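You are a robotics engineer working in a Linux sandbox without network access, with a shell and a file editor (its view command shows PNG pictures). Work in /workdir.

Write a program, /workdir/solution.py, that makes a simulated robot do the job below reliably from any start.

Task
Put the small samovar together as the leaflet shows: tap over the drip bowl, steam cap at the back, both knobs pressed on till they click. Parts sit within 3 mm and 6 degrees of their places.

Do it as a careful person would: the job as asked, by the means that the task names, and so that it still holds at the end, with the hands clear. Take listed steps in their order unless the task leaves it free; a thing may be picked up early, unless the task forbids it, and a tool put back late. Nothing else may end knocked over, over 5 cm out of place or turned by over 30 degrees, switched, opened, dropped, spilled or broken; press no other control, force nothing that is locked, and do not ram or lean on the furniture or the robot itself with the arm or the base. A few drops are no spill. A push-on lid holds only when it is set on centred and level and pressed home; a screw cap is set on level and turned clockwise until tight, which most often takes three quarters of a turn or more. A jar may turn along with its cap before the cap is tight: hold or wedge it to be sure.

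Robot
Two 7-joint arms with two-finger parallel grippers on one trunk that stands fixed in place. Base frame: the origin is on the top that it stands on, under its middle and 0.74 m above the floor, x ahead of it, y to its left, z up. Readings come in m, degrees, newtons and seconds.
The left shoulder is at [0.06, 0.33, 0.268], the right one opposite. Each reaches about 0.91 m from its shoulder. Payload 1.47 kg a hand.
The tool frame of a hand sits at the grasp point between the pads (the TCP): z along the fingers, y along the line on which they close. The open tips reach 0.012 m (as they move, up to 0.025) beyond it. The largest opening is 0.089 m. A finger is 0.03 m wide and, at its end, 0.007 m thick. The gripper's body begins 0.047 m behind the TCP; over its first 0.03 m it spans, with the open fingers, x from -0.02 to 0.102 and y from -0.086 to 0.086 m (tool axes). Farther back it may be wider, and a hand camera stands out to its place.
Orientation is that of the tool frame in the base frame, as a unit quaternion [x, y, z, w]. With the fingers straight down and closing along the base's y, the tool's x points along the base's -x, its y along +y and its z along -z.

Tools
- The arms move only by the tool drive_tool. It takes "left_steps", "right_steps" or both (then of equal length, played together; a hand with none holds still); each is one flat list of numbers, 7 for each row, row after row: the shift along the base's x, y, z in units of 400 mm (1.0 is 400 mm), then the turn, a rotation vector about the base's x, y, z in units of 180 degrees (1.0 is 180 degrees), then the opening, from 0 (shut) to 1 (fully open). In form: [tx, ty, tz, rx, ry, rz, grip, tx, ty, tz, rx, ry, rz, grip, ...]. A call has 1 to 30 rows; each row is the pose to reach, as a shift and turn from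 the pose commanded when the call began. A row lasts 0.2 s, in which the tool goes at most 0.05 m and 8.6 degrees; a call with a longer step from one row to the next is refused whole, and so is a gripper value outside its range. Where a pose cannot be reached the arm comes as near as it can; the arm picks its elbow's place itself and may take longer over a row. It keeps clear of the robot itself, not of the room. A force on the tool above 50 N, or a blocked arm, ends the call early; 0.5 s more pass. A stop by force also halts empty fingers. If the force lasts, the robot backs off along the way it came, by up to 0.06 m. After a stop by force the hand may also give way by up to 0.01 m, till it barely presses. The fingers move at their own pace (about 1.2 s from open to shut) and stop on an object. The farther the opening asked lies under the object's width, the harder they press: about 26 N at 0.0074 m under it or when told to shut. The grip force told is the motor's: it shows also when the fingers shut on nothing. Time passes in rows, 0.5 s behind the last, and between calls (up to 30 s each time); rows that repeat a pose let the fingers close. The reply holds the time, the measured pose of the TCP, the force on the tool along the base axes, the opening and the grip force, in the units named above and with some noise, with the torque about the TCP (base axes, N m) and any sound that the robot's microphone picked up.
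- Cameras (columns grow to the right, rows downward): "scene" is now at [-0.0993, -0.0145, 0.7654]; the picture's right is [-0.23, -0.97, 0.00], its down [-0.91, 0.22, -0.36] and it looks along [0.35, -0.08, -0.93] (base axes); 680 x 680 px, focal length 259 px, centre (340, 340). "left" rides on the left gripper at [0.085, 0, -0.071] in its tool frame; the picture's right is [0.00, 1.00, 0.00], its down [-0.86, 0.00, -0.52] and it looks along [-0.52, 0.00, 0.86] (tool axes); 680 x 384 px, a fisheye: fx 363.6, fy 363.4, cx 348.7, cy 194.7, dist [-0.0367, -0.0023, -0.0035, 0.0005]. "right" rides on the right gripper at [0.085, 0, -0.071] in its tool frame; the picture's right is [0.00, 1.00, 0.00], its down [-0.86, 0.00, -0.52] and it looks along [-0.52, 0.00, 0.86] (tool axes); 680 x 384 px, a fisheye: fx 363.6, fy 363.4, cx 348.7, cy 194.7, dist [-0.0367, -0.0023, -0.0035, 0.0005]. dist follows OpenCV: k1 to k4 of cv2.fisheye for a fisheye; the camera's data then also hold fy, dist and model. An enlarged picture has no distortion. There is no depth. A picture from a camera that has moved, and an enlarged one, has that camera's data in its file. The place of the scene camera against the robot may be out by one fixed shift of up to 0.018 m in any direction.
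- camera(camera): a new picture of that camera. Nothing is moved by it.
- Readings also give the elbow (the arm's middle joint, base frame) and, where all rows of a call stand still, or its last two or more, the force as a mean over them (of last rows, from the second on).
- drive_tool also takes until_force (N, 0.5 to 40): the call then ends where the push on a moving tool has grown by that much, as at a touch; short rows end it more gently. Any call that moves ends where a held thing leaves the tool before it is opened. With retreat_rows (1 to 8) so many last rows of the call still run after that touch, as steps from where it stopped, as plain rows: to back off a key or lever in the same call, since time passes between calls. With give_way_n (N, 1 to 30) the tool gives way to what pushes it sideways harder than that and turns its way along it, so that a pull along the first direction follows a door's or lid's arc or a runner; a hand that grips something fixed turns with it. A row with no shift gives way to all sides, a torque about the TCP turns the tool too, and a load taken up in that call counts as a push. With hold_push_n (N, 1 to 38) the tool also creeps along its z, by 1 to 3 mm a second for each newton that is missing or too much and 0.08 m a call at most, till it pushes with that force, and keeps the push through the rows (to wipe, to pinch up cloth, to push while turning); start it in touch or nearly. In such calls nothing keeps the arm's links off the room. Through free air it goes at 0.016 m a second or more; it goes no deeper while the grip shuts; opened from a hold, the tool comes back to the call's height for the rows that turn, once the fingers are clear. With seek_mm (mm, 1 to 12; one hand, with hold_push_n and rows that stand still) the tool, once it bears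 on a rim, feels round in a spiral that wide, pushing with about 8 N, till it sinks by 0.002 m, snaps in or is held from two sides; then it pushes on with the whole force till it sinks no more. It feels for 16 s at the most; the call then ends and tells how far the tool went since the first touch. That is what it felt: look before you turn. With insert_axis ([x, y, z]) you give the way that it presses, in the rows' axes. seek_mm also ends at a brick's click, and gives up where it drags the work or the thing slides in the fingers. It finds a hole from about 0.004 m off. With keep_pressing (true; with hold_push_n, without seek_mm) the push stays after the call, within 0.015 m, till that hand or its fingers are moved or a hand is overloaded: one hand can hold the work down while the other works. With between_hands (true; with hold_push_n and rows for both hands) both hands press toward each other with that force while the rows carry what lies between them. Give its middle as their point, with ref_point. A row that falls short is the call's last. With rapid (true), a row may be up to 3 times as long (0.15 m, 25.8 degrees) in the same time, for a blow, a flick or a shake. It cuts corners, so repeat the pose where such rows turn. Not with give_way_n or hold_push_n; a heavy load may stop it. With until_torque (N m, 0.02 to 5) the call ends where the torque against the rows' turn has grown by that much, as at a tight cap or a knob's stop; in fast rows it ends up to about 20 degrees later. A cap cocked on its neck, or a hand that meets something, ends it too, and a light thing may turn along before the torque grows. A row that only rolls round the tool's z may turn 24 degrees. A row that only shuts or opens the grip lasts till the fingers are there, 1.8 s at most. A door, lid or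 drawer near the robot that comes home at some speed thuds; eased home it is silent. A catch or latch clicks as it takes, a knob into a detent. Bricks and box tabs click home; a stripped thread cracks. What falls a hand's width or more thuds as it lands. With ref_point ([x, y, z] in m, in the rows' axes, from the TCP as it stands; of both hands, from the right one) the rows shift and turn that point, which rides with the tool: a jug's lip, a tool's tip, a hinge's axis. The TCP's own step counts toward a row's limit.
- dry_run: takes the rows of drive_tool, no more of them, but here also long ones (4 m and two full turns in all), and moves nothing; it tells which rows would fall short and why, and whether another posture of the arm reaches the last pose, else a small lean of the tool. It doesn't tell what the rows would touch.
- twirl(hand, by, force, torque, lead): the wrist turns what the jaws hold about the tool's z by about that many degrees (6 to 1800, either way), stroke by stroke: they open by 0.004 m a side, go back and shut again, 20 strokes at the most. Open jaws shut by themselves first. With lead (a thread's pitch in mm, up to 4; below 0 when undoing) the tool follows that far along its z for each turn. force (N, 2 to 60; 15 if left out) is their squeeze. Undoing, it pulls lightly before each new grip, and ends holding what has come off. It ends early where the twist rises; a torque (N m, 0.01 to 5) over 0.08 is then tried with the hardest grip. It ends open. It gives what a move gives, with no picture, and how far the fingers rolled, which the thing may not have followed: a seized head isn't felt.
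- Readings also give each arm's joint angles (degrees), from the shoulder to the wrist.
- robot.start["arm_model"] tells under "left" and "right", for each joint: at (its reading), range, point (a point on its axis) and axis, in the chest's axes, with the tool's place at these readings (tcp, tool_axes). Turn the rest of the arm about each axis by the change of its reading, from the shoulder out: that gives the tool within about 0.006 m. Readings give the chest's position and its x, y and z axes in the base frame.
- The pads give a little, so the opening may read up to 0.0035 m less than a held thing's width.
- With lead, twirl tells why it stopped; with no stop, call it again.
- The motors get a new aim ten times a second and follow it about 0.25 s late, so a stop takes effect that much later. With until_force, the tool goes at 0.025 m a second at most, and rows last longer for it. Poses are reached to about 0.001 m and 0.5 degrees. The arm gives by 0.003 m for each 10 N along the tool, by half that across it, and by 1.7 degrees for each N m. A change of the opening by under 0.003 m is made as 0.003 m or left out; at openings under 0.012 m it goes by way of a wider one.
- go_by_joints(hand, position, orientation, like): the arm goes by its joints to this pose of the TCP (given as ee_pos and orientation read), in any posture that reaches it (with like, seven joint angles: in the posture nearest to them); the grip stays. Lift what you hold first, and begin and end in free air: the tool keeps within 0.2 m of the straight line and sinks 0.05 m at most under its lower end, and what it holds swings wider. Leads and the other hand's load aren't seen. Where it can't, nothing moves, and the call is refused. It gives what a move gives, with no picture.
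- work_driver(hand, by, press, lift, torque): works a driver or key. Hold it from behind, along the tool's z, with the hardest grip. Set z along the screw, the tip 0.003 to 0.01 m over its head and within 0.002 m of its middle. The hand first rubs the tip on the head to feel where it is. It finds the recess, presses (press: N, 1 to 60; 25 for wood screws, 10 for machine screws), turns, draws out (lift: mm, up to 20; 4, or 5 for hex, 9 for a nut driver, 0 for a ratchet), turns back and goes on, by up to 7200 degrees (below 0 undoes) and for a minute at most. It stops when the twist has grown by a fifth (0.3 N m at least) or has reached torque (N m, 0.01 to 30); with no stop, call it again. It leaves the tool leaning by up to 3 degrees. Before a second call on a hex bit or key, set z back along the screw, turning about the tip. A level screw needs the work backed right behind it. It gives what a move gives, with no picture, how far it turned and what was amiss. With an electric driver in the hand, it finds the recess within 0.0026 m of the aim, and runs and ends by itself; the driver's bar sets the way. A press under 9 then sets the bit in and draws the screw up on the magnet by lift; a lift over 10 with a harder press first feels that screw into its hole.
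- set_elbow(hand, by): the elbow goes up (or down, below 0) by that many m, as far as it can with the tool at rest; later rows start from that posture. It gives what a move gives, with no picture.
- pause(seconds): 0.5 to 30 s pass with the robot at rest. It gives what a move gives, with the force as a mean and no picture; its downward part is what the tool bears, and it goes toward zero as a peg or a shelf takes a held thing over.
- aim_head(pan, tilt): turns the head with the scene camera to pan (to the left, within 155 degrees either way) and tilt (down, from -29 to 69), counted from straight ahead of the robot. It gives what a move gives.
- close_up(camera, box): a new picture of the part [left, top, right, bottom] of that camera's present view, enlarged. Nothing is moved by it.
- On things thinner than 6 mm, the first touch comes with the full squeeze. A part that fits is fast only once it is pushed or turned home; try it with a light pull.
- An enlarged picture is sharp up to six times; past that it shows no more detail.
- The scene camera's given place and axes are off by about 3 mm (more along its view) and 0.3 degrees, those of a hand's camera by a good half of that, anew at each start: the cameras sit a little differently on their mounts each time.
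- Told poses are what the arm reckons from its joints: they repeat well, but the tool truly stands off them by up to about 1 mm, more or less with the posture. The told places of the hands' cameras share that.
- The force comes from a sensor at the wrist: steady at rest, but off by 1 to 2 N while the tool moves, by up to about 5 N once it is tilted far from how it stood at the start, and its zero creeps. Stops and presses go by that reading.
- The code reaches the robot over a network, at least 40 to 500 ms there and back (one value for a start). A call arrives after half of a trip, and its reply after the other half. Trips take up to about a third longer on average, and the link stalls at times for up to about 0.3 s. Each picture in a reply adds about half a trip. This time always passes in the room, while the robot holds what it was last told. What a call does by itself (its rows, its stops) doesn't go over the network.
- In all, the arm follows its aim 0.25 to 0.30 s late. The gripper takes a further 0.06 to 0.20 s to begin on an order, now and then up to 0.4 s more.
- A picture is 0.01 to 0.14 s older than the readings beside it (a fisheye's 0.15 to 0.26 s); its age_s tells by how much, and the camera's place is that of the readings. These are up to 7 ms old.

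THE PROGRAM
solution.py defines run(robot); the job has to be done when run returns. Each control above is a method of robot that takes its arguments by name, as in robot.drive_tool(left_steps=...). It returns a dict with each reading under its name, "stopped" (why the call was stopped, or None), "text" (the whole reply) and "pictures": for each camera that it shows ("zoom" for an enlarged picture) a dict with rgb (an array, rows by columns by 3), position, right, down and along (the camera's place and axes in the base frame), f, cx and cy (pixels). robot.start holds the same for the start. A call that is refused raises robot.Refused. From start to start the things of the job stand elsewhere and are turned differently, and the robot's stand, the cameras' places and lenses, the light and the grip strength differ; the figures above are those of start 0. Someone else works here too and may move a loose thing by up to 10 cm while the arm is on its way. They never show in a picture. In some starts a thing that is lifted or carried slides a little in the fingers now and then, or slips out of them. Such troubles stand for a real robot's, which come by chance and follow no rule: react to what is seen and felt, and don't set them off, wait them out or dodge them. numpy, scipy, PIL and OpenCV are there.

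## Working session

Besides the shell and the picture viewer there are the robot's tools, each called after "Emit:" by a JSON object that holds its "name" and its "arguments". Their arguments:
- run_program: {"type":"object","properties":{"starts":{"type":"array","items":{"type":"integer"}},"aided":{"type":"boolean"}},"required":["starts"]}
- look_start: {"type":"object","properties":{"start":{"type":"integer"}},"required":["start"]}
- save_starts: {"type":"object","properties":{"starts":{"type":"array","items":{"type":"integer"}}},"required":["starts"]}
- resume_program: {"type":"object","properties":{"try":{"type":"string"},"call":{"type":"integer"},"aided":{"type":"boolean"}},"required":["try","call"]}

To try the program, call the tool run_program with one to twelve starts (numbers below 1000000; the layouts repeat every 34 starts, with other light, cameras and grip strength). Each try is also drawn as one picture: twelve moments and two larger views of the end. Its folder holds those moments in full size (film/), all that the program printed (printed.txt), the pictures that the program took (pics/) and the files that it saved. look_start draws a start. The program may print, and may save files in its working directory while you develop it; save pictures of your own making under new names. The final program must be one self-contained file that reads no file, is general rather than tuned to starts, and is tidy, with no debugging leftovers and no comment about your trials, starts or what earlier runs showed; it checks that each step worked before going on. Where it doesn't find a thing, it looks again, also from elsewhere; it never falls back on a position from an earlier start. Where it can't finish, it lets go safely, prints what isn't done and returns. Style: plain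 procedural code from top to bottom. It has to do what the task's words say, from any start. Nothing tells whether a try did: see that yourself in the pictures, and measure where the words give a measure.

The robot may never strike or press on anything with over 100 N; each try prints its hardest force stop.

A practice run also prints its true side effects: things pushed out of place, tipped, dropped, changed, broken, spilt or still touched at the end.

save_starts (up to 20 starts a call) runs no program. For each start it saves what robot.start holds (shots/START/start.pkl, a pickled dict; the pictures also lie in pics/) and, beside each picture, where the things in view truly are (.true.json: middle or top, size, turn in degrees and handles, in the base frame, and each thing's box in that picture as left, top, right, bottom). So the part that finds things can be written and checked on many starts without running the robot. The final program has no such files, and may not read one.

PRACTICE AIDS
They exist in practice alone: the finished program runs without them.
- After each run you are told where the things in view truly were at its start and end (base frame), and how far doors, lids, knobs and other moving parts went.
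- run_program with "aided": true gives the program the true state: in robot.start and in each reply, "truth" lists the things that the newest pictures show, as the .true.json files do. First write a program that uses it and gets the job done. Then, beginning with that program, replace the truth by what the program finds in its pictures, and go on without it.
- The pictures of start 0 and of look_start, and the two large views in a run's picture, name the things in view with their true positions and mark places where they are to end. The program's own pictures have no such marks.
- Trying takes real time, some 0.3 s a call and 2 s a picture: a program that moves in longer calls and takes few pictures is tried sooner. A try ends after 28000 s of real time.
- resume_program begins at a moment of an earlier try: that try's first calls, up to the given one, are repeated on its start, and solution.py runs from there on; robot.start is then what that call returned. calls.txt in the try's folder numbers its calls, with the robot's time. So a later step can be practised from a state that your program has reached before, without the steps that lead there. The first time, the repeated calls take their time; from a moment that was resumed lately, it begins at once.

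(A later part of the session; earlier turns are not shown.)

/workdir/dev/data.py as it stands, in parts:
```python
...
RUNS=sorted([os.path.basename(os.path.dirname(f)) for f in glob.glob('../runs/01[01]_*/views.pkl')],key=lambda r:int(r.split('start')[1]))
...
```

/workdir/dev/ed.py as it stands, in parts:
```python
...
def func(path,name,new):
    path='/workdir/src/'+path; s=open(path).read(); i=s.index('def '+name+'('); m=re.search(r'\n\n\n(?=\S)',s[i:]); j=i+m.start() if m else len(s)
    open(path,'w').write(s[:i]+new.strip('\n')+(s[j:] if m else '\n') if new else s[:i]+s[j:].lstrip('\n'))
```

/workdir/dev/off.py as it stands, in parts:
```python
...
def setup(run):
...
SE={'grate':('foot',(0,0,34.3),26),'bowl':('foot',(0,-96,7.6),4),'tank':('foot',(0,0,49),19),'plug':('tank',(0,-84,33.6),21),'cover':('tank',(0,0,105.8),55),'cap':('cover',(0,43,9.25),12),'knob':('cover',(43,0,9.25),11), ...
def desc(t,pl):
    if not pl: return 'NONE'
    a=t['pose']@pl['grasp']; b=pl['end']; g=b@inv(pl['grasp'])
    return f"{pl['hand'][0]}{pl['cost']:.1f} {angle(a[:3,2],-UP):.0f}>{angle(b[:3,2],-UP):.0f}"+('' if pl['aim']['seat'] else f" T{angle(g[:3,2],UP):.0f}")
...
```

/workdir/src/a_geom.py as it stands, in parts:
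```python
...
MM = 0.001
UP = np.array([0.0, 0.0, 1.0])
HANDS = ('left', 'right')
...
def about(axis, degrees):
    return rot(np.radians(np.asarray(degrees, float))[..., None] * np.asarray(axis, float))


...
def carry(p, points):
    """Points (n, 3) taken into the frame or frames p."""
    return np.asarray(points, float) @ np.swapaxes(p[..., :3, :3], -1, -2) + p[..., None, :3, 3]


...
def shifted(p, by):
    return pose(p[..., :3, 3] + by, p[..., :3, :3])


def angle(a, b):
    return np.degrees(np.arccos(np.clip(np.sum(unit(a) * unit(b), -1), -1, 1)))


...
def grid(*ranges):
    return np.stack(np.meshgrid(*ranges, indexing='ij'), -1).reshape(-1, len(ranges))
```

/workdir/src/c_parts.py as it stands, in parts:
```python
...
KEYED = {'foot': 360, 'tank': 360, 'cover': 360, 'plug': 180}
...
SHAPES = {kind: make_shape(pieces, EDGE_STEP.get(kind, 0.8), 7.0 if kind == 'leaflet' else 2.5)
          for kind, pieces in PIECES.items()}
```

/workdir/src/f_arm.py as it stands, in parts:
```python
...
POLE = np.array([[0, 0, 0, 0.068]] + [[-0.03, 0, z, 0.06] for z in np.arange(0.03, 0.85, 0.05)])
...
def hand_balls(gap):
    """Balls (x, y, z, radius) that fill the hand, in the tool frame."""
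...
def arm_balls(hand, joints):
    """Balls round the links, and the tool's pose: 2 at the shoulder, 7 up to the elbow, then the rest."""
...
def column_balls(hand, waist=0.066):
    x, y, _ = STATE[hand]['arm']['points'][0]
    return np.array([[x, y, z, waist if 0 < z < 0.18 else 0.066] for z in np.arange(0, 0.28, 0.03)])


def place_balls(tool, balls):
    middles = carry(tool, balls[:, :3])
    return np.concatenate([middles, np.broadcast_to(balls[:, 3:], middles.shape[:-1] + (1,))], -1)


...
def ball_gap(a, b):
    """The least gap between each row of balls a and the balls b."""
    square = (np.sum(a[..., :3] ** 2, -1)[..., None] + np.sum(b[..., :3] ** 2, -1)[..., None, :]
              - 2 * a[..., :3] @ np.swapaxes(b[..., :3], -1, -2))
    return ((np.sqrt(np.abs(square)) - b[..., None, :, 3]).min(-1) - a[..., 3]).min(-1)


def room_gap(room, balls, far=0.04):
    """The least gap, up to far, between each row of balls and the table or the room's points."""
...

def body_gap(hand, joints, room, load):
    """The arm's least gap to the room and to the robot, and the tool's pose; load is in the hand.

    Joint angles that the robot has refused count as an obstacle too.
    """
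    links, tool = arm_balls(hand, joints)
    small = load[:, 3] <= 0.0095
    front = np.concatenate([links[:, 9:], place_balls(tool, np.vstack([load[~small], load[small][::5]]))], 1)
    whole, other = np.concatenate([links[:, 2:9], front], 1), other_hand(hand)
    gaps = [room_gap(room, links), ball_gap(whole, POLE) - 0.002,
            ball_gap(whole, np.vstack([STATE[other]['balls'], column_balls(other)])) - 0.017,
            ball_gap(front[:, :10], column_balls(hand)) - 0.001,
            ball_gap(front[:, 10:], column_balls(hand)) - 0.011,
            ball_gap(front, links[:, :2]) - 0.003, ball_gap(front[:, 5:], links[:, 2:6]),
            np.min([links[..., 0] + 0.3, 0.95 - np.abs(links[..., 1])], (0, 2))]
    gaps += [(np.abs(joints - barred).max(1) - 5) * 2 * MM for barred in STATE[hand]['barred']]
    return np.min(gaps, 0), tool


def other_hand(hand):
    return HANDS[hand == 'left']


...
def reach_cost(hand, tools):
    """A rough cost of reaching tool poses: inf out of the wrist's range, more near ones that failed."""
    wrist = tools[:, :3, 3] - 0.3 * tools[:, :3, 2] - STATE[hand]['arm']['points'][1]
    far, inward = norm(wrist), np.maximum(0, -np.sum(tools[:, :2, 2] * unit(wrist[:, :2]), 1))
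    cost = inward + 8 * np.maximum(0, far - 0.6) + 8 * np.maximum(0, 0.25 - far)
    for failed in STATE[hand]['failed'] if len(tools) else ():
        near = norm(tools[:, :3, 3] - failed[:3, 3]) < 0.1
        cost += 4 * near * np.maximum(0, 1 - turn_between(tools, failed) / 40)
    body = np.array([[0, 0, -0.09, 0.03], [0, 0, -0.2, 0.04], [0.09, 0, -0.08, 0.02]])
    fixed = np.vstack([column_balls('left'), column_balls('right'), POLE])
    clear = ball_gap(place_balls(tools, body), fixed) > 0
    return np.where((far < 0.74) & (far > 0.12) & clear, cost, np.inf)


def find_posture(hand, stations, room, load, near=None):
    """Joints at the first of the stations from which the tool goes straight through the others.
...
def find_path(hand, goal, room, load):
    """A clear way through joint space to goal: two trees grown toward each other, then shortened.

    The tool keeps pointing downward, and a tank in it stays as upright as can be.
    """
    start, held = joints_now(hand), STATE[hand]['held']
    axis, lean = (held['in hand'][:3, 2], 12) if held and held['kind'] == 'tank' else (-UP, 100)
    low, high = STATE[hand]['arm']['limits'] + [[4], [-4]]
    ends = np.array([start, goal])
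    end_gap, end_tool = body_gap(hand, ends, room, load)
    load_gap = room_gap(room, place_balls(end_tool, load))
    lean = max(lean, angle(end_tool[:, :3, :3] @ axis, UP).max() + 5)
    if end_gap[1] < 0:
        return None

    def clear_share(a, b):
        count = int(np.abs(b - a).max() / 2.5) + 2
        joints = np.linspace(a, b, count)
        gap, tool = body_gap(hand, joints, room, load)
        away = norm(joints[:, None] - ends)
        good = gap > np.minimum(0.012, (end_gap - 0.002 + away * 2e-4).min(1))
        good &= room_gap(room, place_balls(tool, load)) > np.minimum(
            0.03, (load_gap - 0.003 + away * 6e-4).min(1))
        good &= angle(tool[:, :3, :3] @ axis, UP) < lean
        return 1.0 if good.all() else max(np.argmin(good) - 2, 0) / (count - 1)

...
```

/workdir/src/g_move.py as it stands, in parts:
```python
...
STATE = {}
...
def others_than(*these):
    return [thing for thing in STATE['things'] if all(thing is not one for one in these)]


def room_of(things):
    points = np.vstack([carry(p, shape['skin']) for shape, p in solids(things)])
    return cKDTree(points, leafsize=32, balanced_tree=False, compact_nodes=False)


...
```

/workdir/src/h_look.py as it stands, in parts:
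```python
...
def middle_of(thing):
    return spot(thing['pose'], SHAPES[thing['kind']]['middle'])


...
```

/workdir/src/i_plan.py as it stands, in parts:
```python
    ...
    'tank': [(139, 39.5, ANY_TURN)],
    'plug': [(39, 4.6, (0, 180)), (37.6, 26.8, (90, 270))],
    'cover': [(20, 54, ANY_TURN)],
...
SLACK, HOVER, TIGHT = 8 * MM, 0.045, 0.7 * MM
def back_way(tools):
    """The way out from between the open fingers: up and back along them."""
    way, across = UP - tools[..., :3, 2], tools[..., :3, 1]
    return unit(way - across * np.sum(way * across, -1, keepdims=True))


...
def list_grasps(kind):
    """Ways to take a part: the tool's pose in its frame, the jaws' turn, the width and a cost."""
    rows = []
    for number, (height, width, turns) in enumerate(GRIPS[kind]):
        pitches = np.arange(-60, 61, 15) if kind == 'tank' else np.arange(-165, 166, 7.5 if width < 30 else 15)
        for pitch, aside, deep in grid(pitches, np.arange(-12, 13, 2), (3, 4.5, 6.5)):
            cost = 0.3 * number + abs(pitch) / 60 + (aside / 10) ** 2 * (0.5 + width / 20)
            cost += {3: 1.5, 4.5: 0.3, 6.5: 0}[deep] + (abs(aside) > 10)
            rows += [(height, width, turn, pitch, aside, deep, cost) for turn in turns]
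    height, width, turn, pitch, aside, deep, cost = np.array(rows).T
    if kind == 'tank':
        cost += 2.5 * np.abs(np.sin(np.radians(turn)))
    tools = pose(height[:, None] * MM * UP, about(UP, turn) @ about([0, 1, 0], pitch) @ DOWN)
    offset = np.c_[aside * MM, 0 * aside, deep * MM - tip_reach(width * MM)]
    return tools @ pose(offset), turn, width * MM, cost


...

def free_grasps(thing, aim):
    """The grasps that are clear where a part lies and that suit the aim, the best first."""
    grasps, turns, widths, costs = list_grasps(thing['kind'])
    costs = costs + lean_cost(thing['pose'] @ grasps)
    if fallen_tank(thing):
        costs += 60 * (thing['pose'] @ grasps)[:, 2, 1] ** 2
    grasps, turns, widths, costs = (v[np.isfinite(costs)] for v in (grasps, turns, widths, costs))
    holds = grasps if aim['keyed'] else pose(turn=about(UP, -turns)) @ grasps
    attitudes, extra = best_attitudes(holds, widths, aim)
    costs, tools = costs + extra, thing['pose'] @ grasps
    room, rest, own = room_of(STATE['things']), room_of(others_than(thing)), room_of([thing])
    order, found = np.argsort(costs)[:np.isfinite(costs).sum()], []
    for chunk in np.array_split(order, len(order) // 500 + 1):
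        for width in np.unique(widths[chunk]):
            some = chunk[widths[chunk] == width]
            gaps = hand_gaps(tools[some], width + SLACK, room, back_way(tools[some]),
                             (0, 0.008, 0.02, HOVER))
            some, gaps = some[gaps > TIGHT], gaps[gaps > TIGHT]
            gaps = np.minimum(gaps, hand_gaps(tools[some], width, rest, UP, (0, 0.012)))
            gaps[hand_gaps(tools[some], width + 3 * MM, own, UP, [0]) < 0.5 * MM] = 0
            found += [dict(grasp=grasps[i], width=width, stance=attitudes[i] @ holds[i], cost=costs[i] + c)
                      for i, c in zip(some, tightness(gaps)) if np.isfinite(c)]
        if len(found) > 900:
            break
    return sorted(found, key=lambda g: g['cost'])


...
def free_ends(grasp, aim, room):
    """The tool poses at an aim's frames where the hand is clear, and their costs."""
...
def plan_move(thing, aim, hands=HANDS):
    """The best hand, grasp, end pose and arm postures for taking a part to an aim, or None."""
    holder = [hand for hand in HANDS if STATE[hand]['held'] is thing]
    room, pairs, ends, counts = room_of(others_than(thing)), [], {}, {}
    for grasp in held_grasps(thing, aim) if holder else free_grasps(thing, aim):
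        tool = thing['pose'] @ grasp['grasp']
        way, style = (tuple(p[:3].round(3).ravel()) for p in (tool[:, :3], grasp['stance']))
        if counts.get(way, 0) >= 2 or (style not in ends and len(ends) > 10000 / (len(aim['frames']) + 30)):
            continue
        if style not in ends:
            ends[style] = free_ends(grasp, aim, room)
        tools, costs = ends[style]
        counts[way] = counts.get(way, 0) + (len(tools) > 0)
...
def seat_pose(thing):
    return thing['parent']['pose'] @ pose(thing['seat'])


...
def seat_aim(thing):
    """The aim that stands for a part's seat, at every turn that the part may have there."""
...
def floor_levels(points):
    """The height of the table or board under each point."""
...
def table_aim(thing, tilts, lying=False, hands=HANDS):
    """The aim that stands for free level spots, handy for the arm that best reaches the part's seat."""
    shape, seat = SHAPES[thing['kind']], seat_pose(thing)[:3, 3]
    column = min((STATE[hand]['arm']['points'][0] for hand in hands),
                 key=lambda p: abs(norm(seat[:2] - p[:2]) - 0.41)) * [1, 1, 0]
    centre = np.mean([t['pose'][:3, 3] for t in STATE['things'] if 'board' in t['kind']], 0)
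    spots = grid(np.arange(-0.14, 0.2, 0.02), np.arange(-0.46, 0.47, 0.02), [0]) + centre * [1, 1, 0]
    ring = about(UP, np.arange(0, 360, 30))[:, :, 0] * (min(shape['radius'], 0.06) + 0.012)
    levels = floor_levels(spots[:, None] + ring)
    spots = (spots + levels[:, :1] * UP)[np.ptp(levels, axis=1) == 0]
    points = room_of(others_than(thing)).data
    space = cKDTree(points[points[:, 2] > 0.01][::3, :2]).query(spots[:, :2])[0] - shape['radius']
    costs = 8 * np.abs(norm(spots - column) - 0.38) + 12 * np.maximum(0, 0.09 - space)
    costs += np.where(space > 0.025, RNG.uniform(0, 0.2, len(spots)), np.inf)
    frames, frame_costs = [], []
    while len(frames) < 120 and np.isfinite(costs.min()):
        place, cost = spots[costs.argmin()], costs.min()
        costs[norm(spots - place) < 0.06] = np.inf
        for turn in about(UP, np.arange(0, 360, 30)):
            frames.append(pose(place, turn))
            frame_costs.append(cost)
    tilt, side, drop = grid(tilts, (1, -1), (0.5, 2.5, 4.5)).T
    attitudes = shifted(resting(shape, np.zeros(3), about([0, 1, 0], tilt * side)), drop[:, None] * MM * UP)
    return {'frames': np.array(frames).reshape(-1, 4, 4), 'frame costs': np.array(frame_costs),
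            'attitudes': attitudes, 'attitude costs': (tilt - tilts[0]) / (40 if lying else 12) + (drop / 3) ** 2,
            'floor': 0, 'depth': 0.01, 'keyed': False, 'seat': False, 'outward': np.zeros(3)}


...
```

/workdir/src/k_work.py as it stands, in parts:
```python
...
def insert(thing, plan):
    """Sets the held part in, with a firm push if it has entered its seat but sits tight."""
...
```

```bash
cd /workdir/dev && cat > why.py <<'E'
from off import *
def prep(run,kind,nth=0):
    things=setup([r for r in RUNS if r.endswith('start'+run)][0]); k=1
    get=lambda kind:[t for t in things if t['kind']==kind and not(kind=='knob' and t['placed'])][0]
    for kd in('grate','bowl','tank','plug','cover','cap','knob','knob','crown','damper'):
        t=get(kd); par,at,depth=SE[kd]; at=np.array(at)*MM
        if kd=='knob': at=at*[k,1,1]; k=-k
        t.update(parent=get(par),seat=at,depth=depth*MM); t['set down']=0
        if kd==kind:
            if nth==0: return t
            nth-=1
        t['pose']=seat_pose(t); t['placed']=True
if __name__=='__main__':
  for a in sys.argv[1:]:
    run,kind=a.split(':'); t=prep(run,kind); p=t['pose']; print('==',a,p[:3,3],p[:3,2],'low',carry(p,SHAPES[kind]['hull'])[:,2].min())
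    near=sorted([(room_of([o]).query(middle_of(t))[0],o['kind']) for o in others_than(t)])[:4]; print([(round(d*1000),k) for d,k in near])
    for name,aim in (('seat',seat_aim(t)),('table',table_aim(t,{'cap':(0,10,20),'tank':(0,),'plug':(0,),'knob':(0,8)}.get(kind,(0,20,40,60)))),('lying',table_aim(t,(95,110,125),True))):
        G=free_grasps(t,aim); room=room_of(others_than(t))
        print(name,len(aim['frames']),'grasps',len(G),[(round(g['cost'],1),round(angle((p@g['grasp'])[:3,2],-UP)),[round(reach_cost(h,(p@g['grasp'])[None])[0],1) for h in HANDS],len(free_ends(g,aim,room)[0])) for g in G[:1]+G[5::len(G)//4+1]],desc(t,plan_move(t,aim)))
E
export OMP_NUM_THREADS=1 OPENBLAS_NUM_THREADS=1; python why.py 8:bowl 10:cap 18:tank 18:plug
```

```text
== 8:bowl [0.1363 0.2294 0.0062] [-0.0187  0.4165  0.909 ] low -0.0012200085183466432
[(16, 'tank board'), (158, 'tank'), (354, 'foot'), (390, 'leaflet')]
seat 24 grasps 969 [(np.float64(0.2), 25, [np.float64(inf), np.float64(inf)], 24), (np.float64(0.4), 25, [np.float64(inf), np.float64(inf)], 24), (np.float64(1.0), 25, [np.float64(inf), np.float64(inf)], 24), (np.float64(1.4), 12, [np.float64(inf), np.float64(inf)], 24), (np.float64(1.7), 25, [np.float64(inf), np.float64(inf)], 24)] NONE
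table 120 grasps 960 [(np.float64(0.3), 25, [np.float64(inf), np.float64(inf)], 114), (np.float64(0.4), 25, [np.float64(inf), np.float64(inf)], 114), (np.float64(1.0), 6, [np.float64(inf), np.float64(inf)], 112), (np.float64(1.4), 11, [np.float64(1.0), np.float64(0.0)], 93), (np.float64(1.7), 6, [np.float64(inf), np.float64(inf)], 111)] NONE
lying 120 grasps 1201 [(np.float64(2.1), 21, [np.float64(0.6), np.float64(0.0)], 82), (np.float64(2.3), 25, [np.float64(0.4), np.float64(0.0)], 82), (np.float64(3.1), 40, [np.float64(inf), np.float64(inf)], 79), (np.float64(3.5), 11, [np.float64(1.0), np.float64(0.0)], 61), (np.float64(3.9), 24, [np.float64(inf), np.float64(inf)], 0)] r4.4 25>50 T95
== 10:cap [ 0.1426 -0.2679  0.0161] [-0.8048 -0.0493 -0.5915] low -0.00034338313178278526
[(27, 'parts board'), (51, 'damper'), (143, 'knob'), (162, 'knob')]
seat 24 grasps 99 [(np.float64(6.0), 66, [np.float64(inf), np.float64(inf)], 0), (np.float64(6.3), 51, [np.float64(inf), np.float64(inf)], 0), (np.float64(7.7), 59, [np.float64(inf), np.float64(inf)], 0), (np.float64(8.3), 51, [np.float64(inf), np.float64(inf)], 0), (np.float64(9.4), 60, [np.float64(inf), np.float64(inf)], 0)] NONE
table 120 grasps 8 [(np.float64(11.3), 66, [np.float64(inf), np.float64(inf)], 88), (np.float64(12.9), 29, [np.float64(inf), np.float64(inf)], 0)] NONE
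lying 120 grasps 920 [(np.float64(2.7), 14, [np.float64(inf), np.float64(inf)], 113), (np.float64(2.8), 6, [np.float64(inf), np.float64(inf)], 110), (np.float64(4.0), 6, [np.float64(inf), np.float64(inf)], 116), (np.float64(4.6), 2, [np.float64(0.0), np.float64(1.0)], 108), (np.float64(5.2), 19, [np.float64(inf), np.float64(inf)], 118)] NONE
== 18:tank [0.5357 0.0941 0.0161] [0.7164 0.024  0.6972] low -0.0020780304420233604
[(104, 'tank board'), (141, 'leaflet'), (256, 'bowl'), (257, 'foot')]
seat 1 grasps 958 [(np.float64(1.7), 46, [np.float64(inf), np.float64(inf)], 1), (np.float64(1.8), 31, [np.float64(inf), np.float64(inf)], 1), (np.float64(4.0), 46, [np.float64(inf), np.float64(inf)], 1), (np.float64(5.0), 20, [np.float64(1.0), np.float64(inf)], 1), (np.float64(5.8), 15, [np.float64(0.0), np.float64(0.7)], 1)] l4.0 16>30
table 0 grasps 958 [(np.float64(1.7), 46, [np.float64(inf), np.float64(inf)], 0), (np.float64(1.8), 31, [np.float64(inf), np.float64(inf)], 0), (np.float64(4.0), 46, [np.float64(inf), np.float64(inf)], 0), (np.float64(5.0), 20, [np.float64(1.0), np.float64(inf)], 0), (np.float64(5.8), 15, [np.float64(0.0), np.float64(0.7)], 0)] NONE
lying 0 grasps 960 [(np.float64(2.5), 15, [np.float64(0.0), np.float64(0.7)], 0), (np.float64(2.7), 3, [np.float64(0.3), np.float64(inf)], 0), (np.float64(5.5), 3, [np.float64(0.4), np.float64(inf)], 0), (np.float64(6.6), 21, [np.float64(0.0), np.float64(1.1)], 0), (np.float64(7.6), 21, [np.float64(0.0), np.float64(1.1)], 0)] NONE
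== 18:plug [ 0.4121 -0.3864  0.012 ] [ 0.436   0.8816 -0.1807] low -1.99443725992475e-05
[(39, 'parts board'), (94, 'foot'), (112, 'leaflet'), (115, 'knob')]
seat 2 grasps 0 [] NONE
table 120 grasps 0 [] NONE
lying 120 grasps 0 [] NONE
```

Emit:
{"name": "look_start", "arguments": {"start": 18}}

```text
clock: 0.0
left_ee_pos: [0.463, -0.0119, 0.2656]
left_orientation: [-0.001, 1.0, 0.001, -0.001]
left_force: [0.0, 0.0, 0.0]
left_wrist_torque: [0.0, 0.0, 0.0]
left_width: 0.0888
left_gripper_force: 0.0
left_joint angles: [29.8, 10.3, 11.5, 98.3, -2.2, 71.7, -138.1]
left_elbow: [0.1442, 0.2699, 0.547]
right_ee_pos: [0.0681, -0.7303, 0.3353]
right_orientation: [0.0, 1.0, 0.0, 0.0]
right_force: [0.0, 0.0, 0.0]
right_wrist_torque: [0.0, 0.0, 0.0]
right_width: 0.0888
right_gripper_force: 0.1
right_joint angles: [-88.1, -15.2, -0.6, 115.1, -0.2, 80.1, 91.3]
right_elbow: [0.058, -0.3039, 0.5651]
chest position: [0.0001, 0.0001, 0.268]
chest axes: [[1.0, -0.0004, 0.0], [0.0004, 1.0, 0.0], [0.0, 0.0, 1.0]]
head pan, tilt: [-19.5, 50.8]
pictures: runs/029_start18/pics/000_scene.png, runs/029_start18/pics/000_right.png, runs/029_start18/pics/000_left.png
```

View /workdir/runs/029_start18/pics/000_scene.png

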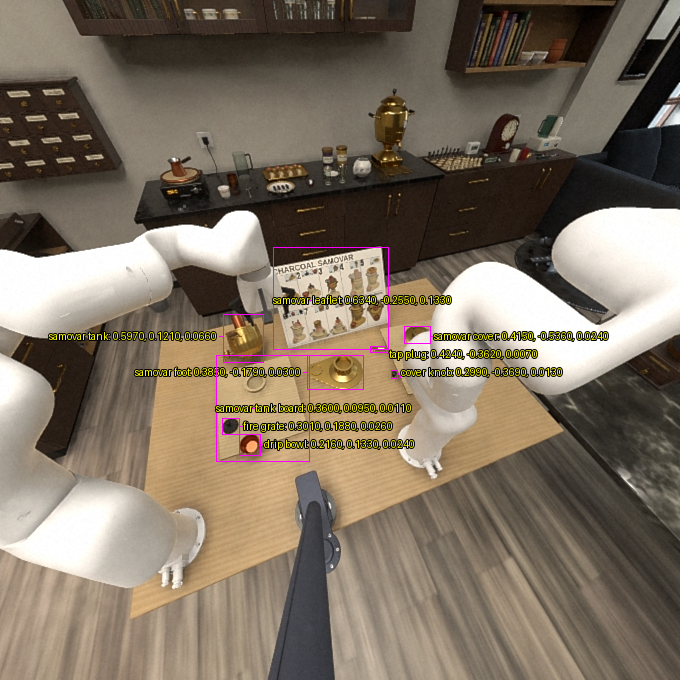

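```bash
cd /workdir/dev && export OMP_NUM_THREADS=1 OPENBLAS_NUM_THREADS=1; python - <<'E'
from why import *
for r in ('17','18'):
    t=prep(r,'plug'); p=t['pose']; print(p.round(3)); print([o['q'] for o in R[[x for x in RUNS if x.endswith('start'+r)][0]] if o['kind']=='plug'])
    print('corners',carry(p,np.array([[13.4,0,37.6],[-13.4,0,37.6],[0,0,54],[0,0,0],[0,0,22]])*MM)[:,2]*1000, floor_levels(p[None,:3,3]))
E
grep -A3 "inspect plug" ../runs/025_start10/log.txt | head -30;  grep -A3 "inspect plug" ../runs/025_start1/log.txt | head -30
```

```text
[[ 0.381  0.122  0.917  0.441]
 [ 0.92  -0.145 -0.363 -0.507]
 [ 0.088  0.982 -0.168  0.012]
 [ 0.     0.     0.     1.   ]]
[np.float64(0.8753946541819498)]
corners [ 6.733   4.3675  2.7989 11.8582  8.1674] [0.]
[[-0.884  0.167  0.436  0.412]
 [ 0.457  0.118  0.882 -0.386]
 [ 0.096  0.979 -0.181  0.012]
 [ 0.     0.     0.     1.   ]]
[np.float64(0.7799912651846834)]
corners [ 6.4554  3.8767  2.202  11.9617  7.9855] [0.]
361 inspect plug 2 0.81 0.77 [0.2103 -0.2900 0.0089 t0.2 y-143.2]
361 plan plug right 3.30 False 7.43 7.50 [0.33 -0.10 0.07] None
361 path right 4 [114 -60 -66 161 129 -73 -123]
382 before grasp 0.86 [0.18 0.51 -0.08]
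--
416 inspect plug 2 0.80 0.75 [0.3317 -0.1004 0.0080 t0.3 y148.4]
416 plan plug right 2.20 True 0.34 0.17 [0.20 0.08 0.14] 0.96
416 path right 4 [41 -10.00 -1.00 150 -1.00 41 -18.00]
429 before grasp 0.80 [-0.06 -0.28 -0.01]
--
553 inspect plug 2 0.81 0.85 [0.2370 0.0659 0.0122 t100.0 y-137.9]
553 plan plug right 11.20 False 70.03 30.00 [0.34 -0.02 0.05] None
553 path left 4 [-71 -28 -7.00 121 -3.00 86 4.00]
567 path right 3 [-41 55 64 140 28 40 -136]
--
603 inspect plug 2 0.77 0.74 [0.2373 0.0662 0.0129 t101.2 y43.1]
603 plan plug right 12.83 False 34.15 67.50 [0.34 -0.02 0.04] None
603 path right 4 [56 2.00 -6.00 147 65 36 45]
613 before grasp 0.83 [0.85 0.07 -0.22]
--
652 inspect plug 2 0.75 0.69 [0.3323 -0.0013 -0.0010 t0.3 y28.9]
652 plan plug right 2.28 True 0.27 0.17 [0.20 0.08 0.14] 0.99
652 path right 4 [44 3.00 6.00 136 -0.00 40 -69]
667 before grasp 0.81 [-0.27 -1.25 -0.03]
306 inspect plug 2 0.85 0.87 [0.3120 -0.6092 0.0086 t0.2 y69.8]
306 plan plug right 0.59 False 0.20 0.00 [0.30 0.04 0.07] None
331 before grasp 0.92 [-0.01 -0.02 0.02]
335 at grasp [0.13 0.07 0.32] 0.08
--
352 inspect plug 2 0.81 0.84 [0.3126 -0.6046 0.0136 t76.5 y78.8]
352 plan plug right 3.86 False 39.02 37.50 [0.29 0.02 0.06] None
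352 path right 4 [-68 26 3.00 110 20 79 25]
373 before grasp 0.93 [0.16 -0.10 -0.09]
--
411 inspect plug 2 0.87 0.87 [0.2805 0.0384 0.0089 t0.2 y120.7]
411 plan plug left 2.19 True 0.17 0.21 [0.36 -0.17 0.14] 1.18
431 before grasp 0.85 [-0.15 -0.17 -0.01]
435 at grasp [0.05 -0.45 -0.04] 0.26
```

```bash
cd /workdir && python - <<'E'
import sys; sys.path.insert(0,'/workdir/dev'); from ed import *
sub('i_plan.py',"(37.6, 26.8, (90, 270))]","(37.6, 26.8, (84, 90, 96, 264, 270, 276))]")
sub('i_plan.py',"""    if kind == 'tank':
        cost += 2.5 * np.abs(np.sin(np.radians(turn)))
""","""    cost += {'tank': 2.5, 'plug': 3}.get(kind, 0) * np.abs(np.sin(np.radians(turn) * 360 / KEYED.get(kind, 360)))
""")
sub('i_plan.py',"def free_grasps(thing, aim):","def free_grasps(thing, aim, hands):")
sub('i_plan.py',"else free_grasps(thing, aim):","else free_grasps(thing, aim, hands):")
sub('i_plan.py',"""    order, found = np.argsort(costs)[:np.isfinite(costs).sum()], []
""","""    ranks = costs + np.min([reach_cost(hand, tools) for hand in hands], 0)
    order, found = np.argsort(ranks)[:np.isfinite(ranks).sum()], []
""")
sub('i_plan.py',"""    spots = grid(np.arange(-0.14, 0.2, 0.02), np.arange(-0.46, 0.47, 0.02), [0]) + centre * [1, 1, 0]
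    ring = about(UP, np.arange(0, 360, 30))[:, :, 0] * (min(shape['radius'], 0.06) + 0.012)
""","""    spots = grid(np.arange(-0.14, 0.25, 0.02), np.arange(-0.46, 0.47, 0.02), [0]) + centre * [1, 1, 0]
    base, wide = (0.035, 0.09) if thing['kind'] == 'tank' else (shape['radius'],) * 2
    ring = about(UP, np.arange(0, 360, 30))[:, :, 0] * (base + 0.012)
""")
sub('i_plan.py',"query(spots[:, :2])[0] - shape['radius']","query(spots[:, :2])[0] - wide")
E
cd dev; export OMP_NUM_THREADS=1 OPENBLAS_NUM_THREADS=1; sed -i 's/G=free_grasps(t,aim)/G=free_grasps(t,aim,HANDS)/; s/round(g\[.cost.\],1)/float(round(g["cost"],1))/; s/\[round(reach_cost(h,(p@g\[.grasp.\])\[None\])\[0\],1) for/[float(round(reach_cost(h,(p@g["grasp"])[None])[0],1)) for/' why.py; (python why.py 8:bowl 10:cap > /tmp/o0.txt 2>&1 & python why.py 18:tank 18:plug >/tmp/o1.txt 2>&1; wait); cat /tmp/o0.txt /tmp/o1.txt
```

```text
== 8:bowl [0.1363 0.2294 0.0062] [-0.0187  0.4165  0.909 ] low -0.0012200085183466432
[(16, 'tank board'), (158, 'tank'), (354, 'foot'), (390, 'leaflet')]
seat 24 grasps 1104 [(0.6, 13, [1.0, 0.6], 24), (0.8, 16, [1.0, 0.7], 24), (2.9, 23, [0.7, 0.0], 8), (3.9, 19, [0.7, 0.2], 21), (4.8, 52, [0.7, 0.0], 5)] r4.2 25>45
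table 120 grasps 1170 [(0.6, 13, [1.0, 0.6], 96), (0.9, 16, [1.0, 0.7], 95), (3.0, 34, [1.1, 0.0], 76), (4.0, 23, [0.7, 0.0], 77), (4.9, 13, [0.7, 0.0], 89)] r4.4 25>45 T0
lying 120 grasps 942 [(2.1, 21, [0.6, 0.0], 80), (2.3, 25, [0.4, 0.0], 80), (3.2, 36, [0.6, 0.0], 93), (3.8, 36, [0.6, 1.4], 73), (4.4, 28, [0.9, 0.0], 79)] r4.4 25>50 T95
== 10:cap [ 0.1426 -0.2679  0.0161] [-0.8048 -0.0493 -0.5915] low -0.00034338313178278526
[(27, 'parts board'), (51, 'damper'), (143, 'knob'), (162, 'knob')]
seat 24 grasps 0 [] NONE
table 120 grasps 0 [] NONE
lying 120 grasps 579 [(3.0, 2, [0.0, 1.0], 112), (3.5, 14, [0.0, 0.9], 115), (5.2, 9, [0.0, 0.9], 111), (6.4, 2, [0.0, 1.0], 113), (7.7, 32, [0.7, 0.6], 97)] NONE
== 18:tank [0.5357 0.0941 0.0161] [0.7164 0.024  0.6972] low -0.0020780304420233604
[(104, 'tank board'), (141, 'leaflet'), (256, 'bowl'), (257, 'foot')]
seat 1 grasps 951 [(1.9, 16, [1.1, inf], 1), (2.1, 16, [1.2, inf], 1), (5.3, 20, [1.1, inf], 1), (7.1, 8, [0.7, 1.0], 1), (10.9, 25, [0.4, 0.2], 1)] l4.0 16>30
table 120 grasps 951 [(1.9, 16, [1.1, inf], 120), (2.2, 16, [1.2, inf], 120), (5.3, 20, [1.1, inf], 120), (7.1, 8, [0.7, 1.0], 117), (10.9, 25, [0.4, 0.2], 116)] l5.2 16>30 T0
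lying 120 grasps 951 [(2.5, 15, [0.0, 0.7], 114), (2.7, 3, [0.3, inf], 113), (5.6, 16, [1.1, inf], 102), (7.3, 21, [0.0, 1.1], 115), (10.6, 8, [0.7, 1.0], 109)] l5.3 15>35 T95
== 18:plug [ 0.4121 -0.3864  0.012 ] [ 0.436   0.8816 -0.1807] low -1.99443725992475e-05
[(39, 'parts board'), (94, 'foot'), (112, 'leaflet'), (115, 'knob')]
seat 2 grasps 4 [(9.7, 25, [0.9, 0.3], 1)] r12.5 25>75
table 120 grasps 4 [(9.7, 25, [0.9, 0.3], 17)] r13.5 25>75 T0
lying 120 grasps 81 [(5.2, 3, [inf, 0.0], 103), (5.3, 3, [inf, 0.0], 101), (6.3, 5, [inf, 0.0], 100), (7.7, 3, [inf, 0.0], 102), (9.5, 35, [inf, 0.0], 103)] r6.0 3>3 T95
```

```bash
cd /workdir && python - <<'E'
import sys; sys.path.insert(0,'/workdir/dev'); from ed import *
sub('f_arm.py',"def body_gap(hand, joints, room, load):","def body_gap(hand, joints, room, load, spare=0):")
sub('f_arm.py',"    Joint angles that the robot has refused count as an obstacle too.\n","    spare is kept in addition from the columns and the other arm. Joint angles that the arm\n    failed to reach count as an obstacle too.\n")
sub('f_arm.py',"column_balls(other)])) - 0.017,","column_balls(other)])) - 0.005 - spare,")
sub('f_arm.py',"column_balls(hand)) - 0.011,","column_balls(hand)) - spare,")
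sub('f_arm.py',"end_gap, end_tool = body_gap(hand, ends, room, load)","end_gap, end_tool = body_gap(hand, ends, room, load, 0.012)")
sub('f_arm.py',"        gap, tool = body_gap(hand, joints, room, load)\n        away","        gap, tool = body_gap(hand, joints, room, load, 0.012)\n        away")
sub('f_arm.py',"    if end_gap[1] < 0:\n","    if end_gap[1] < -0.009:\n")
sub('f_arm.py',"""    clear = ball_gap(place_balls(tools, body), fixed) > 0
    return np.where((far < 0.74) & (far > 0.12) & clear, cost, np.inf)""","""    gap = ball_gap(place_balls(tools, body), fixed)
    cost += 60 * np.maximum(0, 0.035 - gap)
    return np.where((far < 0.74) & (far > 0.12) & (gap > 0.008), cost, np.inf)""")
sub('f_arm.py',"body = np.array([[0, 0, -0.09, 0.03], [0, 0, -0.2, 0.04], [0.09, 0, -0.08, 0.02]])","""body = MM * np.array([[0, -60, -70, 15], [0, 60, -70, 15], [0, 0, -90, 30], [0, 0, -200, 45],
                          [-46, 0, -95, 15], [91, 0, -81, 20]])""")
E
cd dev; export OMP_NUM_THREADS=1 OPENBLAS_NUM_THREADS=1; (python why.py 8:bowl > /tmp/o0.txt 2>&1 & python why.py 10:cap >/tmp/o1.txt 2>&1; wait); cat /tmp/o0.txt /tmp/o1.txt
```

```text
== 8:bowl [0.1363 0.2294 0.0062] [-0.0187  0.4165  0.909 ] low -0.0012200085183466432
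[(16, 'tank board'), (158, 'tank'), (354, 'foot'), (390, 'leaflet')]
seat 24 grasps 1011 [(1.2, 6, [2.3, 1.5], 21), (1.3, 7, [1.9, 1.2], 21), (3.9, 19, [2.2, 1.7], 21), (5.1, 25, [0.4, 0.0], 18), (6.5, 56, [2.3, 1.6], 0)] r3.9 25>45
table 120 grasps 1035 [(1.2, 6, [2.3, 1.5], 90), (1.3, 7, [1.9, 1.2], 89), (3.9, 37, [0.6, 0.0], 0), (5.2, 35, [0.6, 0.0], 0), (6.6, 50, [0.7, 0.0], 9)] r4.0 25>45 T0
lying 120 grasps 926 [(2.1, 21, [0.9, 0.3], 80), (2.3, 25, [0.4, 0.0], 80), (3.4, 48, [0.7, 1.5], 80), (4.3, 51, [0.8, 0.0], 92), (5.1, 39, [1.1, 0.5], 83)] r4.0 25>50 T95
== 10:cap [ 0.1426 -0.2679  0.0161] [-0.8048 -0.0493 -0.5915] low -0.00034338313178278526
[(27, 'parts board'), (51, 'damper'), (143, 'knob'), (162, 'knob')]
seat 24 grasps 0 [] NONE
table 120 grasps 0 [] NONE
lying 120 grasps 196 [(4.1, 16, [1.6, 2.3], 109), (5.0, 24, [1.2, 1.6], 106), (6.7, 24, [1.3, 1.8], 105), (7.7, 26, [0.7, 1.2], 106), (8.9, 26, [1.1, 1.7], 117)] r10.5 40>40 T125
```

```bash
cd /workdir/dev; export OMP_NUM_THREADS=1 OPENBLAS_NUM_THREADS=1; cat gaps.py | head -40; python - <<'E'
from why import *
t=prep('10','cap'); p=t['pose']; aim=table_aim(t,(95,110,125),True); G=free_grasps(t,aim,['left']); room=room_of(others_than(t)); seen=set()
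for g in G:
    tool=p@g['grasp']; key=tuple(tool[:3,:3].round(2).ravel())
    if key in seen: continue
    seen.add(key)
    if len(seen)>14: break
    load=hand_balls(g['width']+SLACK); B=place_balls(tool,load)
    r=find_posture('left',[shifted(tool,HOVER*back_way(tool)),tool],room,load)
    print(round(g['cost'],1),tool[:3,2].round(2),tool[:3,0].round(2),'col',round(ball_gap(B,column_balls('right'))*1000),'arm',round(ball_gap(B,STATE['right']['balls'])*1000),r and (r[0].round(),round(r[1],1)))
print(STATE['right']['balls'][:9].round(3))
E
```

```text
from lib import *
class Fake:
    class Refused(Exception): pass
r=Fake(); r.start=pickle.load(open('/workdir/shots/0/start.pkl','rb')); begin(r)
def cats(hand,q,qo,gap=OPEN):
    links,tool=arm_balls(hand,np.array([q],float)); g=place_balls(tool,hand_balls(gap))
    hb=hand_balls(gap); cam=hb[:,0]>0.04; fing=(hb[:,2]>-0.047)&~cam; body=~cam&~fing
    parts=dict(upper=links[:,:4],elbow=links[:,4:6],fore=links[:,6:11],wrist=links[:,11:],body=g[:,body],fing=g[:,fing],cam=g[:,cam])
    ob=dict(col=column_balls(hand),ocol=column_balls(other_hand(hand)),pole=POLE,oarm=robot_part(other_hand(hand),np.array(qo,float),OPEN),up=links[0,:4])
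    out=[]
    for a,A in parts.items():
        for b,B in ob.items():
            if (a in('upper','elbow') and b in('col','up')) or (a=='fore' and b=='up'): continue
            out.append((float(ball_gap(A,B)[0]),a,b))
    return sorted(out)
if __name__=='__main__':
  for hand,q,qo in [('left',[61,18.8,11,97,-3.8,65,-44],[-65,-28,-10.8,121,-4.9,86,5.4]),('left',[55,-45,-38.5,171,145.5,-51,-116.5],[-60,-28,-14.7,121,-6.8,87,7.6]),('right',[-24,-66,47,172,45,72,-46],[-68,-28,-9,121,-4.1,86,4.7]),('left',[12.2,-82,58,169,58,89,-45],[-60,-28,-14.6,121,-6.8,87,7.6])]:
    print([(round(g*1000),a,b) for g,a,b in cats(hand,q,qo)[:5]])
4.1 [-0.28 -0.04 -0.96] [ 0.96  0.03 -0.28] col 5 arm 2 None
4.9 [-0.4  -0.04 -0.92] [ 0.92  0.03 -0.4 ] col 7 arm 19 None
5.6 [-0.16 -0.22 -0.96] [-0.98  0.15  0.13] col 7 arm 16 None
5.7 [-0.52 -0.05 -0.85] [ 0.86  0.02 -0.52] col 6 arm 39 None
5.7 [-0.28 -0.2  -0.94] [-0.95  0.17  0.25] col 4 arm 21 None
5.8 [-0.16 -0.22 -0.96] [ 0.98 -0.15 -0.13] col 11 arm 16 None
6.0 [-0.28 -0.2  -0.94] [ 0.95 -0.17 -0.25] col 4 arm 21 None
6.3 [-0.41 -0.17 -0.9 ] [-0.91  0.2   0.37] col 4 arm 32 None
6.6 [-0.62 -0.05 -0.78] [ 0.78  0.01 -0.63] col 6 arm 61 None
6.7 [-0.41 -0.17 -0.9 ] [ 0.91 -0.2  -0.37] col 4 arm 32 None
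6.8 [-0.42  0.09 -0.91] [ 0.89  0.25 -0.38] col 6 arm 11 None
6.8 [-0.53  0.05 -0.85] [ 0.83  0.26 -0.5 ] col 4 arm 30 None
7.0 [-0.52 -0.14 -0.84] [-0.85  0.22  0.49] col 5 arm 49 None
7.5 [-0.52 -0.14 -0.84] [ 0.85 -0.22 -0.49] col 5 arm 49 None
[[ 0.106 -0.324  0.268  0.061]
 [ 0.146 -0.319  0.268  0.056]
 [ 0.105 -0.291  0.333  0.06 ]
 [ 0.052 -0.264  0.399  0.07 ]
 [ 0.048 -0.231  0.464  0.06 ]
 [ 0.044 -0.198  0.529  0.06 ]
 [ 0.081 -0.241  0.553  0.062]
 [ 0.025 -0.247  0.553  0.058]
 [ 0.055 -0.289  0.589  0.068]]
```

```bash
cd /workdir && python - <<'E'
import sys; sys.path.insert(0,'/workdir/dev'); from ed import *
func('f_arm.py','body_gap','''def body_gap(hand, joints, room, load, spare=0):
    """The arm's least gap to the room and to the robot, and the tool's pose; load is in the hand.

    spare is kept in addition from the columns and the other arm. Joint angles that the arm
    failed to reach count as an obstacle too.
    """
    links, tool = arm_balls(hand, joints)
    small, other = load[:, 3] <= 0.0095, other_hand(hand)
    load = place_balls(tool, np.vstack([load[~small], load[small][::5]]))
    whole, front = (np.concatenate([links[:, first:], load], 1) for first in (2, 9))
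    opposite = np.vstack([STATE[other]['balls'], column_balls(other, 0.054 + spare)])
    gaps = [room_gap(room, links), ball_gap(whole, POLE) - 0.002,
            ball_gap(whole, opposite) - 0.005 - spare,
            ball_gap(links[:, 9:], column_balls(hand)) - 0.001,
            ball_gap(load, column_balls(hand, 0.056 + spare)) - spare,
            ball_gap(front, links[:, :2]) - 0.003, ball_gap(front[:, 5:], links[:, 2:6]),
            np.min([links[..., 0] + 0.3, 0.95 - np.abs(links[..., 1])], (0, 2))]
    gaps += [(np.abs(joints - barred).max(1) - 5) * 2 * MM for barred in STATE[hand]['barred']]
    return np.min(gaps, 0), tool
''')
sub('f_arm.py',"    if end_gap[1] < -0.009:\n","    if body_gap(hand, ends, room, load)[0][1] < 0.002:\n")
sub('f_arm.py',"fixed = np.vstack([column_balls('left'), column_balls('right'), POLE])","fixed = np.vstack([column_balls('left', 0.056), column_balls('right', 0.056), POLE])")
E
cd dev; export OMP_NUM_THREADS=1 OPENBLAS_NUM_THREADS=1; (timeout 560 python off.py 0 > /tmp/o0.txt 2>&1 & timeout 560 python off.py 1 > /tmp/o1.txt 2>&1; wait); cat /tmp/o0.txt /tmp/o1.txt | sed 's/|tan(0)[^|]*//; s/|cov(0)[^|]*//; s/|gra(0) [rl]0[^|]*//; s/|cro(0) [rl]0[^|]*//; s/|dam(0) [rl]0[^|]*//; s/|cap(0)[^|]*//'
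```

```text
start0 |gra(19) r1.7 12>8 |bow(0) r1.9 15>15 |plu(0) r1.1 0>0 T0 l3.1 0>0 |kno(180) r8.7 45>10 T125 r4.6 55>38 T0 l1.0 0>0 |kno(93) r14.4 18>67 T8 l0.6 0>0 |cro(0) r2.3 15>15 |dam(0) r1.8 0>0 t64
start2 |bow(0) r0.5 0>0 |plu(0) r0.6 0>0 T0 l2.8 0>0 |cov(9) r0.7 9>0 |kno(93) r6.9 55>38 T0 r0.7 0>0 |kno(93) r8.1 26>60 T8 r0.5 0>0 
start4 |gra(1) l0.6 1>0 |bow(0) r1.8 15>15 |plu(0) r3.8 0>0 |cap(88) r7.3 58>20 T10 l1.5 0>0 |kno(94) r12.7 11>75 T8 r0.6 0>0 |kno(94) r6.9 57>30 T8 r1.1 8>7 |cro(20) r3.5 10>15 |dam(23) r1.1 23>0 t45
start7 |gra(1) r0.4 1>1 |bow(1) r0.6 1>1 |plu(0) r2.9 0>1 |kno(93) r7.5 48>37 T8 r0.4 0>1 |kno(94) r7.4 19>67 T8 r0.7 0>1 |cro(0) r1.3 0>1 
start9 |gra(17) r1.8 9>7 |bow(0) l2.4 15>15 |plu(1) r4.3 1>0 |kno(93) r3.9 5>3 T95 l6.1 36>60 T0 r0.5 0>0 |kno(94) r10.6 19>67 T8 l0.4 0>0 |cro(13) r1.3 13>0 
start12 |gra(23) l1.0 16>7 |bow(1) r0.6 1>0 |plu(0) r2.9 0>0 |kno(92) r7.1 55>30 T8 r0.6 0>0 |kno(94) r7.4 49>37 T8 r0.4 0>0 
start17 |bow(0) r2.8 15>15 |plu(100) r11.7 32>68 T0 r3.8 0>0 |kno(79) r5.4 56>23 T0 l0.6 0>0 |kno(92) r6.5 62>30 T0 l0.5 0>0 |cro(1) r0.7 1>0 
start1 |bow(0) r0.6 0>0 |plu(0) r0.8 0>0 T0 l3.7 0>0 |kno(43) r3.3 6>45 |kno(94) r7.0 56>30 T8 r0.6 0>0 |cro(0) r2.3 15>15 |dam(22) r1.1 22>0 t49
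start3 |bow(25) l2.4 19>15 |tan(1) r1.0 1>0 |plu(0) r1.1 0>0 T0 r4.3 0>0 |kno(144) r5.8 18>3 T125 r4.4 48>45 T0 r0.6 0>0 |kno(94) r9.2 27>60 T8 r0.5 0>0 |cro(17) r3.4 4>15 
start6 |bow(26) r1.5 15>15 |plu(0) r3.0 0>0 |kno(93) l7.6 56>30 T8 r0.5 0>0 |kno(92) r6.6 62>22 T8 r0.6 0>0 |cro(13) r0.8 13>0 |dam(0) r1.9 8>7 t44
start8 |gra(0) l1.1 0>0 |bow(25) r3.9 25>45 T0 r2.4 0>0 |tan(1) l0.5 1>0 |plu(0) r4.3 0>0 |kno(94) r8.7 49>37 T8 l0.4 0>0 |kno(94) r11.0 19>67 T8 l0.5 0>0 |cro(0) r2.3 15>15 |dam(31) r1.5 24>8 t46
start10 |gra(0) l3.5 23>22 |bow(0) l1.6 0>0 |plu(1) r3.5 8>8 T0 r3.6 0>0 |cap(126) r8.9 31>33 T125 l5.9 33>60 T0 l0.9 0>0 |kno(94) r7.3 57>30 T8 r0.5 0>0 |kno(94) l6.1 64>22 T8 l0.7 0>0 |dam(29) l2.0 15>22 t58
start13 |bow(21) r1.8 9>30 |plu(0) r3.2 0>0 |cov(9) r1.4 12>15 |kno(110) r15.8 35>67 T8 r0.5 0>0 |kno(91) r6.9 61>30 T0 r0.5 0>0 |cro(0) r1.1 0>0 
start18 |bow(0) r0.5 0>0 |tan(46) l5.1 16>30 T0 r0.7 0>0 |plu(100) r12.4 25>75 T0 l2.9 0>0 |cov(1) r0.6 1>0 |cap(1) r1.1 1>0 |kno(0) r1.5 0>0 |kno(94) r7.1 64>22 T8 r0.7 0>0 |cro(16) r3.1 6>15 |dam(20) r1.0 6>15 t35
```

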